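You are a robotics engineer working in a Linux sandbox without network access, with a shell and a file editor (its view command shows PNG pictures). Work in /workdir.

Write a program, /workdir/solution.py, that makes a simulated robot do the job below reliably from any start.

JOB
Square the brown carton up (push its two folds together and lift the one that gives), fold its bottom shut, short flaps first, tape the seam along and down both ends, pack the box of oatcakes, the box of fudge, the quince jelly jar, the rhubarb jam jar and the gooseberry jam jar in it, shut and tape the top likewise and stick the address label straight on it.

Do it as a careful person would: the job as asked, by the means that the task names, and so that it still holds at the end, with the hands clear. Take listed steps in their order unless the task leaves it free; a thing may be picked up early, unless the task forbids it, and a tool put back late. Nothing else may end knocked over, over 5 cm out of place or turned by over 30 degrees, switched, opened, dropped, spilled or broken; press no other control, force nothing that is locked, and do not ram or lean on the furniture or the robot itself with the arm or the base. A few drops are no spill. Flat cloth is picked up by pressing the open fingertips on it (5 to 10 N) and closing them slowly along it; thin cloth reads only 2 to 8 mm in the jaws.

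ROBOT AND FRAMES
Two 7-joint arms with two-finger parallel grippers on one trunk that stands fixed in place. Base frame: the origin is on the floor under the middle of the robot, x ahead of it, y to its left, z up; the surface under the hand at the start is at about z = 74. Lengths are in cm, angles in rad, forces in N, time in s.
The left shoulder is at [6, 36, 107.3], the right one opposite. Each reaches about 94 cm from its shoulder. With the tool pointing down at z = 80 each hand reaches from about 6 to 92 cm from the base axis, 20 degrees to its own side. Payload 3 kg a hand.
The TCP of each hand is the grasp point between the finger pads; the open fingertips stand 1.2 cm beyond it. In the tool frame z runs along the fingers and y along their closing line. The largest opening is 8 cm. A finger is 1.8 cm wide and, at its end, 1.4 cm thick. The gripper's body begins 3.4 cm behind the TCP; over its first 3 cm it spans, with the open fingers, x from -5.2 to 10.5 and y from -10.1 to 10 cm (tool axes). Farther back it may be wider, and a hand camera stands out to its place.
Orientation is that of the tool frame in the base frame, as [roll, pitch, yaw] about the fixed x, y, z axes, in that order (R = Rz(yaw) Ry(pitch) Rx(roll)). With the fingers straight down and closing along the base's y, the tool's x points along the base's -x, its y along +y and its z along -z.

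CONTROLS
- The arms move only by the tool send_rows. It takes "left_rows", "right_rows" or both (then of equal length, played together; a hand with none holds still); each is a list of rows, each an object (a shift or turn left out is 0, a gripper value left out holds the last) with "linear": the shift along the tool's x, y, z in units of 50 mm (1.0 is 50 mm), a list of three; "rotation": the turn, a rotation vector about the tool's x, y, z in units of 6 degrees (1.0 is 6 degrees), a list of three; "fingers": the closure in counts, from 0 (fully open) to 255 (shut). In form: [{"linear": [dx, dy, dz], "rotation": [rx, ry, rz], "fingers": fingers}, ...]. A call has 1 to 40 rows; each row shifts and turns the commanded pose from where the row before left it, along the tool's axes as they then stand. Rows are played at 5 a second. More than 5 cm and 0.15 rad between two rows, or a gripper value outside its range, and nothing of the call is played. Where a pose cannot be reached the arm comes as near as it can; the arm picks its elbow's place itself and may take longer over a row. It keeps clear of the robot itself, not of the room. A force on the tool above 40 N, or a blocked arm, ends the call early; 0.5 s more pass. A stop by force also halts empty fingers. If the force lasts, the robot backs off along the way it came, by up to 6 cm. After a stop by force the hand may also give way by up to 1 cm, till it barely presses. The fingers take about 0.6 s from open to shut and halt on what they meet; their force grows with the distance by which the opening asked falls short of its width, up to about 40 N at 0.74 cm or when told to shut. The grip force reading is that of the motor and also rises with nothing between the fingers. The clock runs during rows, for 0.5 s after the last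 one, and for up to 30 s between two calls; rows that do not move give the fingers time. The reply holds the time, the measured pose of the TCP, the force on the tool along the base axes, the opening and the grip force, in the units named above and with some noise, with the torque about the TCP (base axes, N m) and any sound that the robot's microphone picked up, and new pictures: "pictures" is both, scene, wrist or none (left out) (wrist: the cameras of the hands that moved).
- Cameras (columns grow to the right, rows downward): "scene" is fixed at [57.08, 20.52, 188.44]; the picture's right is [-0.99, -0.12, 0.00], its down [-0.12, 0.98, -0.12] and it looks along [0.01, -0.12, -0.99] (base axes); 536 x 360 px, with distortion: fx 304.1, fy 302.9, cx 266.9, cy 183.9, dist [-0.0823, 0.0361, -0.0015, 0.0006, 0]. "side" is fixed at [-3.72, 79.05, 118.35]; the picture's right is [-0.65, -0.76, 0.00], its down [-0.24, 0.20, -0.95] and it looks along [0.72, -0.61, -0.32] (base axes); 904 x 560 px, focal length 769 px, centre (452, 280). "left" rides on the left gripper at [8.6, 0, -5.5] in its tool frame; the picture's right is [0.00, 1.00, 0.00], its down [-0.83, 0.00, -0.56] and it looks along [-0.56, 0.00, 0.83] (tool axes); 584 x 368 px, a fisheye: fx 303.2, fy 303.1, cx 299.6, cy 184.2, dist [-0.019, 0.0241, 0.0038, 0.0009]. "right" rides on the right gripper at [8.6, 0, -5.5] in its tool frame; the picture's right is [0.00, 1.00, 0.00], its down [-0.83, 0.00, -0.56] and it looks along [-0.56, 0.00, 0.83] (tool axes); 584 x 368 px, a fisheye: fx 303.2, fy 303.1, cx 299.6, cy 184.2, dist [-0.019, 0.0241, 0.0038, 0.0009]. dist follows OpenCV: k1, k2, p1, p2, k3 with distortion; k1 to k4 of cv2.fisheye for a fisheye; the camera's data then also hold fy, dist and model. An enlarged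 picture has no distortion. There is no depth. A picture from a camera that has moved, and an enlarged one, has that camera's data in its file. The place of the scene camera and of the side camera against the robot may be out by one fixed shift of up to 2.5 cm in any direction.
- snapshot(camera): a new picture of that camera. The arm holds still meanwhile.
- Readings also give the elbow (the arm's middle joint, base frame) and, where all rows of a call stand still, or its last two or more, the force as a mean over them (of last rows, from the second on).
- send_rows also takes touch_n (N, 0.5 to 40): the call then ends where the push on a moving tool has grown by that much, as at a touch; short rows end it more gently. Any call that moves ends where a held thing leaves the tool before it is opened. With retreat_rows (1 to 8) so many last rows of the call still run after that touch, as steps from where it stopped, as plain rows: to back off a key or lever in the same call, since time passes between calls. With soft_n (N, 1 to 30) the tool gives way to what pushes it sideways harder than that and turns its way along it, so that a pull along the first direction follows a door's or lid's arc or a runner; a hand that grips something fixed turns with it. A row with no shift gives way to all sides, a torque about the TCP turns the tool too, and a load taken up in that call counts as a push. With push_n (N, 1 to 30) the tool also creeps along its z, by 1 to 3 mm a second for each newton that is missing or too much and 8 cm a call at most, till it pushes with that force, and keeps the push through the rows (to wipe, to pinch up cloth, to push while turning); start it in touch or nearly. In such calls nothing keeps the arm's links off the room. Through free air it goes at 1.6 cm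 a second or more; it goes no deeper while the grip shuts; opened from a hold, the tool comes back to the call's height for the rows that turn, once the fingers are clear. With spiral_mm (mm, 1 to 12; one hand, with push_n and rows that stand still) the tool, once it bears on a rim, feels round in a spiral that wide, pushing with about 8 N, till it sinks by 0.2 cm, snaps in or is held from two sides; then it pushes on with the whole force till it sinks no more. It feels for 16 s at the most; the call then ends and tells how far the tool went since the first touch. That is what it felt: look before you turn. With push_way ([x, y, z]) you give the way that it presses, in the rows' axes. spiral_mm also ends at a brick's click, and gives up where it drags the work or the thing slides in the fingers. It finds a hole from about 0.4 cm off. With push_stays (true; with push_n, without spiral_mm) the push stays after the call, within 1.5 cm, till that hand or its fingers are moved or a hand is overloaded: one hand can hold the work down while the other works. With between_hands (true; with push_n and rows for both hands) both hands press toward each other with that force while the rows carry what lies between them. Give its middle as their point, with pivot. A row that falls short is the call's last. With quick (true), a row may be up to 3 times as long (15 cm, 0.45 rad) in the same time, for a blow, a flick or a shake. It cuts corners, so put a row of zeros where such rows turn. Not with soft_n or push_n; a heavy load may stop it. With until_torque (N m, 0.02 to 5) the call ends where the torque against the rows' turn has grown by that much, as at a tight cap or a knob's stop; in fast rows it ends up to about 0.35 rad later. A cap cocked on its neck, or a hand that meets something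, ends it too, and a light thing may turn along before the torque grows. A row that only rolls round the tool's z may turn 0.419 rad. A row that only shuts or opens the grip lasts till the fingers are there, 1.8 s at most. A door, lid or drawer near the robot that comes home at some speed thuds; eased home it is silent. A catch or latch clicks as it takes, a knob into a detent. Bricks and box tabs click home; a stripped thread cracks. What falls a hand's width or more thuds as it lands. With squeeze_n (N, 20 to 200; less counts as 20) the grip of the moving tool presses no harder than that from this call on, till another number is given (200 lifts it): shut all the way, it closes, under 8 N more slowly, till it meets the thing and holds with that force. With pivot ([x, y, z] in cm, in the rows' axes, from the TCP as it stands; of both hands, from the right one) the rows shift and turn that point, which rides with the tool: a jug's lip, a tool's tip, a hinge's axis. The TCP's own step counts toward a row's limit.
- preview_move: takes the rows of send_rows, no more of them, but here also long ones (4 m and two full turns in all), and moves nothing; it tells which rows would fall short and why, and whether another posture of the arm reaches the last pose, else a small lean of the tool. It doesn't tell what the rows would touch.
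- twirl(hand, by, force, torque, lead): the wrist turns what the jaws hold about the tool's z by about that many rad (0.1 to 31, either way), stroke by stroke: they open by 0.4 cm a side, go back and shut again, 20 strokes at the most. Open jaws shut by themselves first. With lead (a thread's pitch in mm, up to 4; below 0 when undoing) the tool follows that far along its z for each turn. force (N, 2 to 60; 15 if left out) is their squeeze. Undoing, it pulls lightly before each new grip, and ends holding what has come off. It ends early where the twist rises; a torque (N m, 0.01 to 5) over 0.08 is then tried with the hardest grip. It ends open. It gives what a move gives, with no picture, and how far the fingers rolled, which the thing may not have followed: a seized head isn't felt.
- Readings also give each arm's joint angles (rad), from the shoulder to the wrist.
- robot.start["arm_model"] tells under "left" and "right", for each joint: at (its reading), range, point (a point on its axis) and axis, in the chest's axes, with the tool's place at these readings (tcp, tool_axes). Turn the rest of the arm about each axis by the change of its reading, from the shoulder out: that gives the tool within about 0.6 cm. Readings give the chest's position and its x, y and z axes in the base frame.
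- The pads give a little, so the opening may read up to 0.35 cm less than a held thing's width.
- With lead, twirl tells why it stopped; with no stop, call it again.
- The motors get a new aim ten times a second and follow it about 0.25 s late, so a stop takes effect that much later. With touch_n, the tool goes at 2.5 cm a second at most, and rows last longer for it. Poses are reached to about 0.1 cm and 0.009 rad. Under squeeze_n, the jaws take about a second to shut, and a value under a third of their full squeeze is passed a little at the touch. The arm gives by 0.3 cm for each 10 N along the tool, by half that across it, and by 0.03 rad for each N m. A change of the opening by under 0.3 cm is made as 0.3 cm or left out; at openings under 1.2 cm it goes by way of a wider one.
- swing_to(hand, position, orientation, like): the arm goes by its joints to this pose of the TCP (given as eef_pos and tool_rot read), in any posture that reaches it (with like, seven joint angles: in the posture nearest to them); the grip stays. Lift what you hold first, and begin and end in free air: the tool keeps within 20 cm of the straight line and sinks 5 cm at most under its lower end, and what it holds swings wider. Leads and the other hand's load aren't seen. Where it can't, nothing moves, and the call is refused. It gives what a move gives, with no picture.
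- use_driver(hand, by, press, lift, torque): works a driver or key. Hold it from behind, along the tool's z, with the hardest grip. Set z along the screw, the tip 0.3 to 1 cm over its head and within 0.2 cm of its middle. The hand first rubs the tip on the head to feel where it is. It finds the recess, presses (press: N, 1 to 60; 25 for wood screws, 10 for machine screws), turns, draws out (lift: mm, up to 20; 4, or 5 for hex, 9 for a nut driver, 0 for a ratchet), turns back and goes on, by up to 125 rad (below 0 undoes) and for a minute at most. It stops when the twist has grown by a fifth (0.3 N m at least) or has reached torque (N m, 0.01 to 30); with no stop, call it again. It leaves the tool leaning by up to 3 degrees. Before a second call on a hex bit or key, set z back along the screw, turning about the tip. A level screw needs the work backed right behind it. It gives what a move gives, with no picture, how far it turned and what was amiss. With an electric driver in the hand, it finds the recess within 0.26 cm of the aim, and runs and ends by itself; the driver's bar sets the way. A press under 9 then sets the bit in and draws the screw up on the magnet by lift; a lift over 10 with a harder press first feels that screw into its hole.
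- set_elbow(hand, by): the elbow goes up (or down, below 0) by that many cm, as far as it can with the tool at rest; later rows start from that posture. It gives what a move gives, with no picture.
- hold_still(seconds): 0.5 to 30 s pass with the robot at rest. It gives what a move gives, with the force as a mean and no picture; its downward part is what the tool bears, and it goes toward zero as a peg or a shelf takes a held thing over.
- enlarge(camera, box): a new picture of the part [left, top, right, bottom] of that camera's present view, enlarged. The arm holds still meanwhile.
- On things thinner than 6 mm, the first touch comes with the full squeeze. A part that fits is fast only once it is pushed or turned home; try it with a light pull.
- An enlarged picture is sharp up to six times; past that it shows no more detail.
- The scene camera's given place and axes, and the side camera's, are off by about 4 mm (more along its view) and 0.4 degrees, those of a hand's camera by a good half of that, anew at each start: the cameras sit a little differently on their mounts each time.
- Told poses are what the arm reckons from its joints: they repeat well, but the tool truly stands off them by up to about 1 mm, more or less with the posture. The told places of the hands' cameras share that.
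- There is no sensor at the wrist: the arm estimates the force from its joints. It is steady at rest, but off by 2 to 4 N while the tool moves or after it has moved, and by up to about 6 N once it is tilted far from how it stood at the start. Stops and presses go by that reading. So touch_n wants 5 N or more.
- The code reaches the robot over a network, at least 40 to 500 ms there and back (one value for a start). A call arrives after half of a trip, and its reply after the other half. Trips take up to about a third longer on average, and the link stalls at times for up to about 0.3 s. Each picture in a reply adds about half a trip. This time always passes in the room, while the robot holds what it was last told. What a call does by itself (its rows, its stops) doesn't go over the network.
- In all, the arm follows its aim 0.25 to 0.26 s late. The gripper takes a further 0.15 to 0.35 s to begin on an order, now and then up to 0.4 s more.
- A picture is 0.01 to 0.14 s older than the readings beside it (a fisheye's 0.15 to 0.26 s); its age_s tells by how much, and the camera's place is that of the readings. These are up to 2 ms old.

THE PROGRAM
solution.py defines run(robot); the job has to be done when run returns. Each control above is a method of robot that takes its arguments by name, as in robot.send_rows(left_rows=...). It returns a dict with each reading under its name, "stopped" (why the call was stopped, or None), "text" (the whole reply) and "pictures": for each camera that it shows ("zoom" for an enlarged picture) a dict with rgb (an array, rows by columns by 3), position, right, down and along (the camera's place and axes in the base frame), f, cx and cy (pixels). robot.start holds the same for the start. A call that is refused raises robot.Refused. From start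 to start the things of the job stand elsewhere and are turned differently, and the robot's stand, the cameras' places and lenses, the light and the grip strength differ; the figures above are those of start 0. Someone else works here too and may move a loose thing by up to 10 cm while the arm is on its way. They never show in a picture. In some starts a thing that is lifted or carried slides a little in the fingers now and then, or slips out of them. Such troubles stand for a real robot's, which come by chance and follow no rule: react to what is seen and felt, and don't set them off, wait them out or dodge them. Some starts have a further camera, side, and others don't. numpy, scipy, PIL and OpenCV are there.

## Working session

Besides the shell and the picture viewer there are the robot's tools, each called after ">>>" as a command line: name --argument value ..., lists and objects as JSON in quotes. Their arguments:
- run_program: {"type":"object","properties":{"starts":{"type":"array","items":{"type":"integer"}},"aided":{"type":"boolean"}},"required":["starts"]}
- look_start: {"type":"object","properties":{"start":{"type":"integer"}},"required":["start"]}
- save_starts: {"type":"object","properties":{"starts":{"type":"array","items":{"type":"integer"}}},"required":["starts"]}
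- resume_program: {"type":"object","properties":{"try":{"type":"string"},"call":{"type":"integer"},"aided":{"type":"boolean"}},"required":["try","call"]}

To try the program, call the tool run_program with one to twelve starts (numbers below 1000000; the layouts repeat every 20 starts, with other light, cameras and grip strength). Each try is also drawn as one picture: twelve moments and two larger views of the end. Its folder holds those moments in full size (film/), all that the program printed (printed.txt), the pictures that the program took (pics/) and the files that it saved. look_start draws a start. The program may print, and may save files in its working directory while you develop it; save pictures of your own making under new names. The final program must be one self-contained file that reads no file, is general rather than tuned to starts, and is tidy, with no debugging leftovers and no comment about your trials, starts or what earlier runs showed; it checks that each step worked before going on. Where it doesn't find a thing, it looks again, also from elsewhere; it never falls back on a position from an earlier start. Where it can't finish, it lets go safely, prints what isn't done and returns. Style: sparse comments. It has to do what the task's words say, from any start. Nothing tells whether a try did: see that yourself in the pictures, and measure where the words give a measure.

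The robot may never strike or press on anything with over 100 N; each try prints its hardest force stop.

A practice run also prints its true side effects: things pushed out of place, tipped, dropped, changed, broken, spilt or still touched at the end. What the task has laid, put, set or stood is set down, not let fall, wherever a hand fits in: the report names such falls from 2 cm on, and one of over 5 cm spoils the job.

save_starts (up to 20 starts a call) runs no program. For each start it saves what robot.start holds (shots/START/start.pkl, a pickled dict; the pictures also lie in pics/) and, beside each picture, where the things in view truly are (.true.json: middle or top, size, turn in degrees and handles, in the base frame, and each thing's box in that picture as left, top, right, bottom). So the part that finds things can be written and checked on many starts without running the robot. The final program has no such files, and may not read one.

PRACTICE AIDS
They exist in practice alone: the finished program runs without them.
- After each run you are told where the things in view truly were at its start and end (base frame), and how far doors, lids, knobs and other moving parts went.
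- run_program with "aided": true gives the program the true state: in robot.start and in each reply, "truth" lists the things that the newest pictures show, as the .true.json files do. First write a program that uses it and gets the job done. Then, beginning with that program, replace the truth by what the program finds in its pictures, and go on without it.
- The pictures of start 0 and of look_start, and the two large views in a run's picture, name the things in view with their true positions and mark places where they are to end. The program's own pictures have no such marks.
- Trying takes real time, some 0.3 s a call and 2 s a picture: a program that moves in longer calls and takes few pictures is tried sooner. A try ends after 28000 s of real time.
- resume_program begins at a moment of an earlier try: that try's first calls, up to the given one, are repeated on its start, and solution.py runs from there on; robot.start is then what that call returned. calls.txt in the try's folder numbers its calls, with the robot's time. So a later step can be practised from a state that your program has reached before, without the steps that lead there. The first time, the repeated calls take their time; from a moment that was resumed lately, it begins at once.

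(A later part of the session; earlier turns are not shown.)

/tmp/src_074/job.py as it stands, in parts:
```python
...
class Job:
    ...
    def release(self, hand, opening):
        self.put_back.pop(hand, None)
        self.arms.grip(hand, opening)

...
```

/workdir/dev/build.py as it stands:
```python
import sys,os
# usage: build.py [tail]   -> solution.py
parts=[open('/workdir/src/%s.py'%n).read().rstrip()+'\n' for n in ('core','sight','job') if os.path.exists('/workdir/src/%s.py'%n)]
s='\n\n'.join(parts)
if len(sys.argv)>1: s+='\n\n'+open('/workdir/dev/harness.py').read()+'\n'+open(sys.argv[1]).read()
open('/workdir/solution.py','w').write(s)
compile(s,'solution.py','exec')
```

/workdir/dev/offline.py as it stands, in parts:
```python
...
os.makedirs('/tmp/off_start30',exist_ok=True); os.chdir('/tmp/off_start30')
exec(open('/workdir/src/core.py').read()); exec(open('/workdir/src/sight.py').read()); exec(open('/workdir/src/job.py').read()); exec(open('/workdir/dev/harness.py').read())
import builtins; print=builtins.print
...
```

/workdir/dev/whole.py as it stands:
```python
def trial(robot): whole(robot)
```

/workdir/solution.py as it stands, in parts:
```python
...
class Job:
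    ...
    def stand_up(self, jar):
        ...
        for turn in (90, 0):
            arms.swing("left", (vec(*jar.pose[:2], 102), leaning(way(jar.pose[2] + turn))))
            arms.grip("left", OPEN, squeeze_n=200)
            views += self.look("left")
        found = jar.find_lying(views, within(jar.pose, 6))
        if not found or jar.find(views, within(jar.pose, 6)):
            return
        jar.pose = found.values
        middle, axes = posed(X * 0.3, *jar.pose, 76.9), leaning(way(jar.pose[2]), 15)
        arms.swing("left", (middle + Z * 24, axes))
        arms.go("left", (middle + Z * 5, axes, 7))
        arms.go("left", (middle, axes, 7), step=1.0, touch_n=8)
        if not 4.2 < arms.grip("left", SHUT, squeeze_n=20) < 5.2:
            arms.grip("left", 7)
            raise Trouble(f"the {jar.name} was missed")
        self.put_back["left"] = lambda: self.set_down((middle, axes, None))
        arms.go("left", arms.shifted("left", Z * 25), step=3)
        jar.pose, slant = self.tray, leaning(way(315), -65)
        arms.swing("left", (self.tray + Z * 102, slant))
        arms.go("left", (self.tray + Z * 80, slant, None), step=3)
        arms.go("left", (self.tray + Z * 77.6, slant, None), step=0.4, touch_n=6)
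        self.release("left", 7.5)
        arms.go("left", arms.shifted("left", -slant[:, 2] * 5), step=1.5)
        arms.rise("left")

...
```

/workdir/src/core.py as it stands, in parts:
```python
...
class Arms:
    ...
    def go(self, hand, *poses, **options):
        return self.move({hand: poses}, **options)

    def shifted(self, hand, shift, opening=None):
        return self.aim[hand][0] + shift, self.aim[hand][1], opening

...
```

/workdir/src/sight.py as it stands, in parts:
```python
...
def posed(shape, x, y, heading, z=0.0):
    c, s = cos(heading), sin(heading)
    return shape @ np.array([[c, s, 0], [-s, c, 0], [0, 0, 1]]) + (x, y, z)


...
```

```bash
cd /workdir; grep -h "LAND\|RETRY\|stand_up\|DONE\|PUT\|stopped\|FAILED" runs/081*/log.txt runs/082*/log.txt | sed 's/ | .* heard/ heard/; s/ | \[.*//' | cut -c1-190
```

```text
RETRY Trouble('the gooseberry jam jar has toppled') [('pack', 1692), ('put_logged', 1891), ('put_in', 1650), ('pick', 1588), ('search', 1562)] [21 0.000 0.02] [8 0.000 0.00] [63 0.000 0.00] 
#429 stand_up:1612 t=780 L[ 44.6  48.6 102. ] F[1 0 1] w8.00
#430 stand_up:1613 t=781
#432 stand_up:1612 t=784
#433 stand_up:1613 t=785
#435 stand_up:1620 t=787 L[ 44.6  49.2 100.9] F[ 0 -1  0] w8.00
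#436 stand_up:1621 t=790 L[44.6 49.2 81.8] F[1 0 1] w6.99
#437 stand_up:1622 t=792 L[44.6 49.2 76.9] F[1 0 2] w6.99
#438 stand_up:1623 t=794 L[44.6 49.1 76.9] F[1 1 1] w4.73
#439 stand_up:1627 t=797 L[ 44.6  49.2 101.9] F[ 2 -1 -1] w4.73
#440 stand_up:1629 t=802 L[ 51.6  42.1 102. ] F[ 3  0 -1] w4.73
#441 stand_up:1630 t=805 L[51.5 42.2 80. ] F[3 0 0] w4.73
#442 stand_up:1631 t=807 L[51.5 42.2 78.5] F[3 1 2] w4.73 stopped in row 6 (left hand): the force on the tool changed by as much as was asked; the commanded pose now lies on the row's line, 
#444 stand_up:1633 t=809 L[48.3 45.3 80.6] F[3 0 0] w7.54
PUT gooseberry jam jar {'oatc': (-4.4, -4.5, 77.7, -4, 0), 'fudg': (5.5, -4.3, 77.5, 9, 0), 'quin': (5.4, 1.8, 77.8, 11, 0), 'rhub': (-0.2, 1.9, 77.5, 11, 0), 'goos': (-5.3, 2.0, 77.8, -9, 0
DONE {'oatc': (44.8, 3.7, 77.7, -2.0, 0), 'fudg': (54.7, 4.2, 77.5, 101.0, 0), 'quin': (54.5, 10.3, 77.8, 13.0, 0), 'rhub': (48.9, 10.2, 77.5, 13.0, 0), 'goos': (43.8, 10.2, 77.8, 173.0, 0)}
RETRY Trouble('the gooseberry jam jar has toppled') [('trial', 1963), ('pick', 1588), ('search', 1562)] [19 0.000 0.00] [12 0.000 0.03] [41 0.000 0.05] [48 0.000 0.04] [48 0.000 0.04] [41 0.
LAND lying gooseberry jam jar [47.7, 47.6, 76.8] -39.0 97 believed [ 47.31  47.07 221.22]
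#160 stand_up:1612 t=266 L[ 47.4  47.1 102. ] F[0 0 0] w8.00 q3=1.1
#161 stand_up:1613 t=267
#163 stand_up:1612 t=270
#164 stand_up:1613 t=271
#166 stand_up:1620 t=273 L[ 47.3  47.1 100.9] F[-1  0  1] w8.00
#167 stand_up:1621 t=276 L[47.2 47.1 81.9] F[-1  1  1] w7.01
#168 stand_up:1622 t=278 L[47.3 47.  76.9] F[-1  0  0] w7.01 j7:0.09
#169 stand_up:1623 t=280 L[47.3 47.  76.9] F[-1  0  0] w4.71 j7:0.09
#170 stand_up:1627 t=283 L[ 47.2  47.  101.9] F[-1  1 -2] w4.71
#171 stand_up:1629 t=286 L[ 48.6  38.2 102. ] F[0 0 3] w4.71
#172 stand_up:1630 t=289 L[48.5 38.1 80. ] F[-1  0  2] w4.71
#173 stand_up:1631 t=291 L[48.6 38.1 78.5] F[-1  1  2] w4.71 stopped in row 5 (left hand): the force on the tool changed by as much as was asked; the commanded pose now lies on the row's lin
#175 stand_up:1633 t=294 L[45.4 41.2 80.6] F[ 0 -1  4] w7.53
LAND stood gooseberry jam jar [48.1, 38.4, 77.5] -5.0 0 believed [48.6  38.16  0.  ]
#189 lower_and_release:774 t=321 L[39.4 16.3 80.9] F[0 0 0] w4.00 stopped in row 15 (left hand): the force on the tool changed by as much as was asked; the commanded pose now lies on the row
RETRY Trouble('the rhubarb jam jar has toppled') [('trial', 1963), ('pick', 1588), ('search', 1562)] [16 0.000 0.05] [17 0.000 0.03] [55 0.000 0.11] [51 0.000 0.10] [51 0.000 0.11] [27 0.062
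LAND lying rhubarb jam jar [37.0, 49.3, 76.8] -84.0 97 believed [36.67 49.27  7.4 ]
#198 stand_up:1612 t=335 L[ 36.7  49.2 102. ] F[-1  1  0] w8.00
#199 stand_up:1613 t=336
#201 stand_up:1612 t=339
#202 stand_up:1613 t=340
#204 stand_up:1620 t=345 L[ 36.3  49.2 100.8] F[-1  0  1] w8.00 j4:0.07
#205 stand_up:1621 t=347 L[36.3 49.3 82. ] F[0 0 1] w7.01
#206 stand_up:1622 t=350 L[36.3 49.3 76.9] F[-1  0  0] w7.01
#207 stand_up:1623 t=352 L[36.3 49.3 77. ] F[-1  0  0] w4.74
#208 stand_up:1627 t=354 L[ 36.2  49.3 102. ] F[-1  1 -2] w4.71 j4:0.10
#209 stand_up:1629 t=359 L[ 48.6  38.2 102. ] F[-1 -2  2] w4.71
#210 stand_up:1630 t=362 L[48.6 38.2 80. ] F[ 0 -1  2] w4.71
#211 stand_up:1631 t=363 L[48.6 38.2 78.6] F[-1  1  3] w4.74 stopped in row 6 (left hand): the force on the tool changed by as much as was asked; the commanded pose now lies on the row's lin
#212 release:769 t=365 L[48.6 38.1 78.6] F[-1  0  3] w6.73 stopped in row 1 (left hand): the force on the tool passed its limit at 40 N (the readings are from after the stop); the commanded 
RETRY Trouble('stopped in row 1 (left hand): the force on the tool passed its limit at 40 N (the readings are from after the stop); the  [('trial', 1962), ('stand_up', 1632), ('release', 769
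#226 lower_and_release:774 t=393 L[45.6 16.4 81.4] F[-1  1  0] w3.97 stopped in row 15 (left hand): the force on the tool changed by as much as was asked; the commanded pose now lies on the 
RETRY Trouble('the quince jelly jar has toppled') [('trial', 1963), ('pick', 1588), ('search', 1562)] [26 0.000 0.65] [25 0.008 0.74] [54 0.000 0.10] [31 0.000 0.11] [35 0.000 0.12] [54 0.00
LAND lying quince jelly jar [43.8, 53.9, 76.8] -82.0 97 believed [ 43.62  53.9  350.39]
#235 stand_up:1612 t=410 L[ 43.6  53.9 101.9] F[0 1 0] w7.97
#236 stand_up:1613 t=411
#238 stand_up:1612 t=414
#239 stand_up:1613 t=415
#241 stand_up:1620 t=418 L[ 44.1  54.  100.8] F[0 1 0] w7.97
#242 stand_up:1621 t=420 L[44. 54. 82.] F[1 1 1] w6.97 j7:0.01
#243 stand_up:1622 t=423 L[44.  53.9 77. ] F[1 1 0] w6.97 j7:0.01
#244 stand_up:1623 t=425 L[44.  53.9 77. ] F[1 2 1] w4.74 j7:0.01
#245 stand_up:1627 t=428 L[ 43.8  53.9 102. ] F[ 0  2 -2] w4.74
#246 stand_up:1629 t=435 L[ 48.6  38.2 102. ] F[ 0 -1  2] w4.74
#247 stand_up:1630 t=438 L[48.7 38.1 80. ] F[-1 -1  2] w4.74
#248 stand_up:1631 t=440 L[48.6 38.1 78.3] F[0 0 2] w4.74 stopped in row 6 (left hand): the force on the tool changed by as much as was asked; the commanded pose now lies on the row's line, 
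#250 stand_up:1633 t=443 L[45.4 41.4 80.4] F[ 0 -1  2] w7.53
LAND stood quince jelly jar [48.3, 38.4, 77.5] 172.0 0 believed [48.6  38.16  0.  ]
#264 lower_and_release:774 t=470 L[51.5 16.4 81.4] F[ 0  2 -1] w3.97 stopped in row 15 (left hand): the force on the tool changed by as much as was asked; the commanded pose now lies on the 
```

```bash
cd /workdir && python3 - <<'E'
p='src/job.py'; s=open(p).read()
s=s.replace("posed(X * 0.3, *jar.pose, 76.9), leaning","posed(X * 0.2, *jar.pose, 77.2), leaning")
s=s.replace('''        self.release("left", 7.5)
        arms.go("left", arms.shifted("left", -slant[:, 2] * 5), step=1.5)''','''        self.release("left", 5.8)
        arms.go("left", arms.shifted("left", -slant[:, 2] * 6), step=1.5)''')
open(p,'w').write(s)
E
python3 dev/build.py dev/whole.py; python3 dev/smoke.py 3 2>/dev/null | tail -3
```

```text
=== STEP 7 shutting and taping the top call 268 t=517
=== STEP 8 sticking the label on call 347 t=692
=== END call 386 t=772
```

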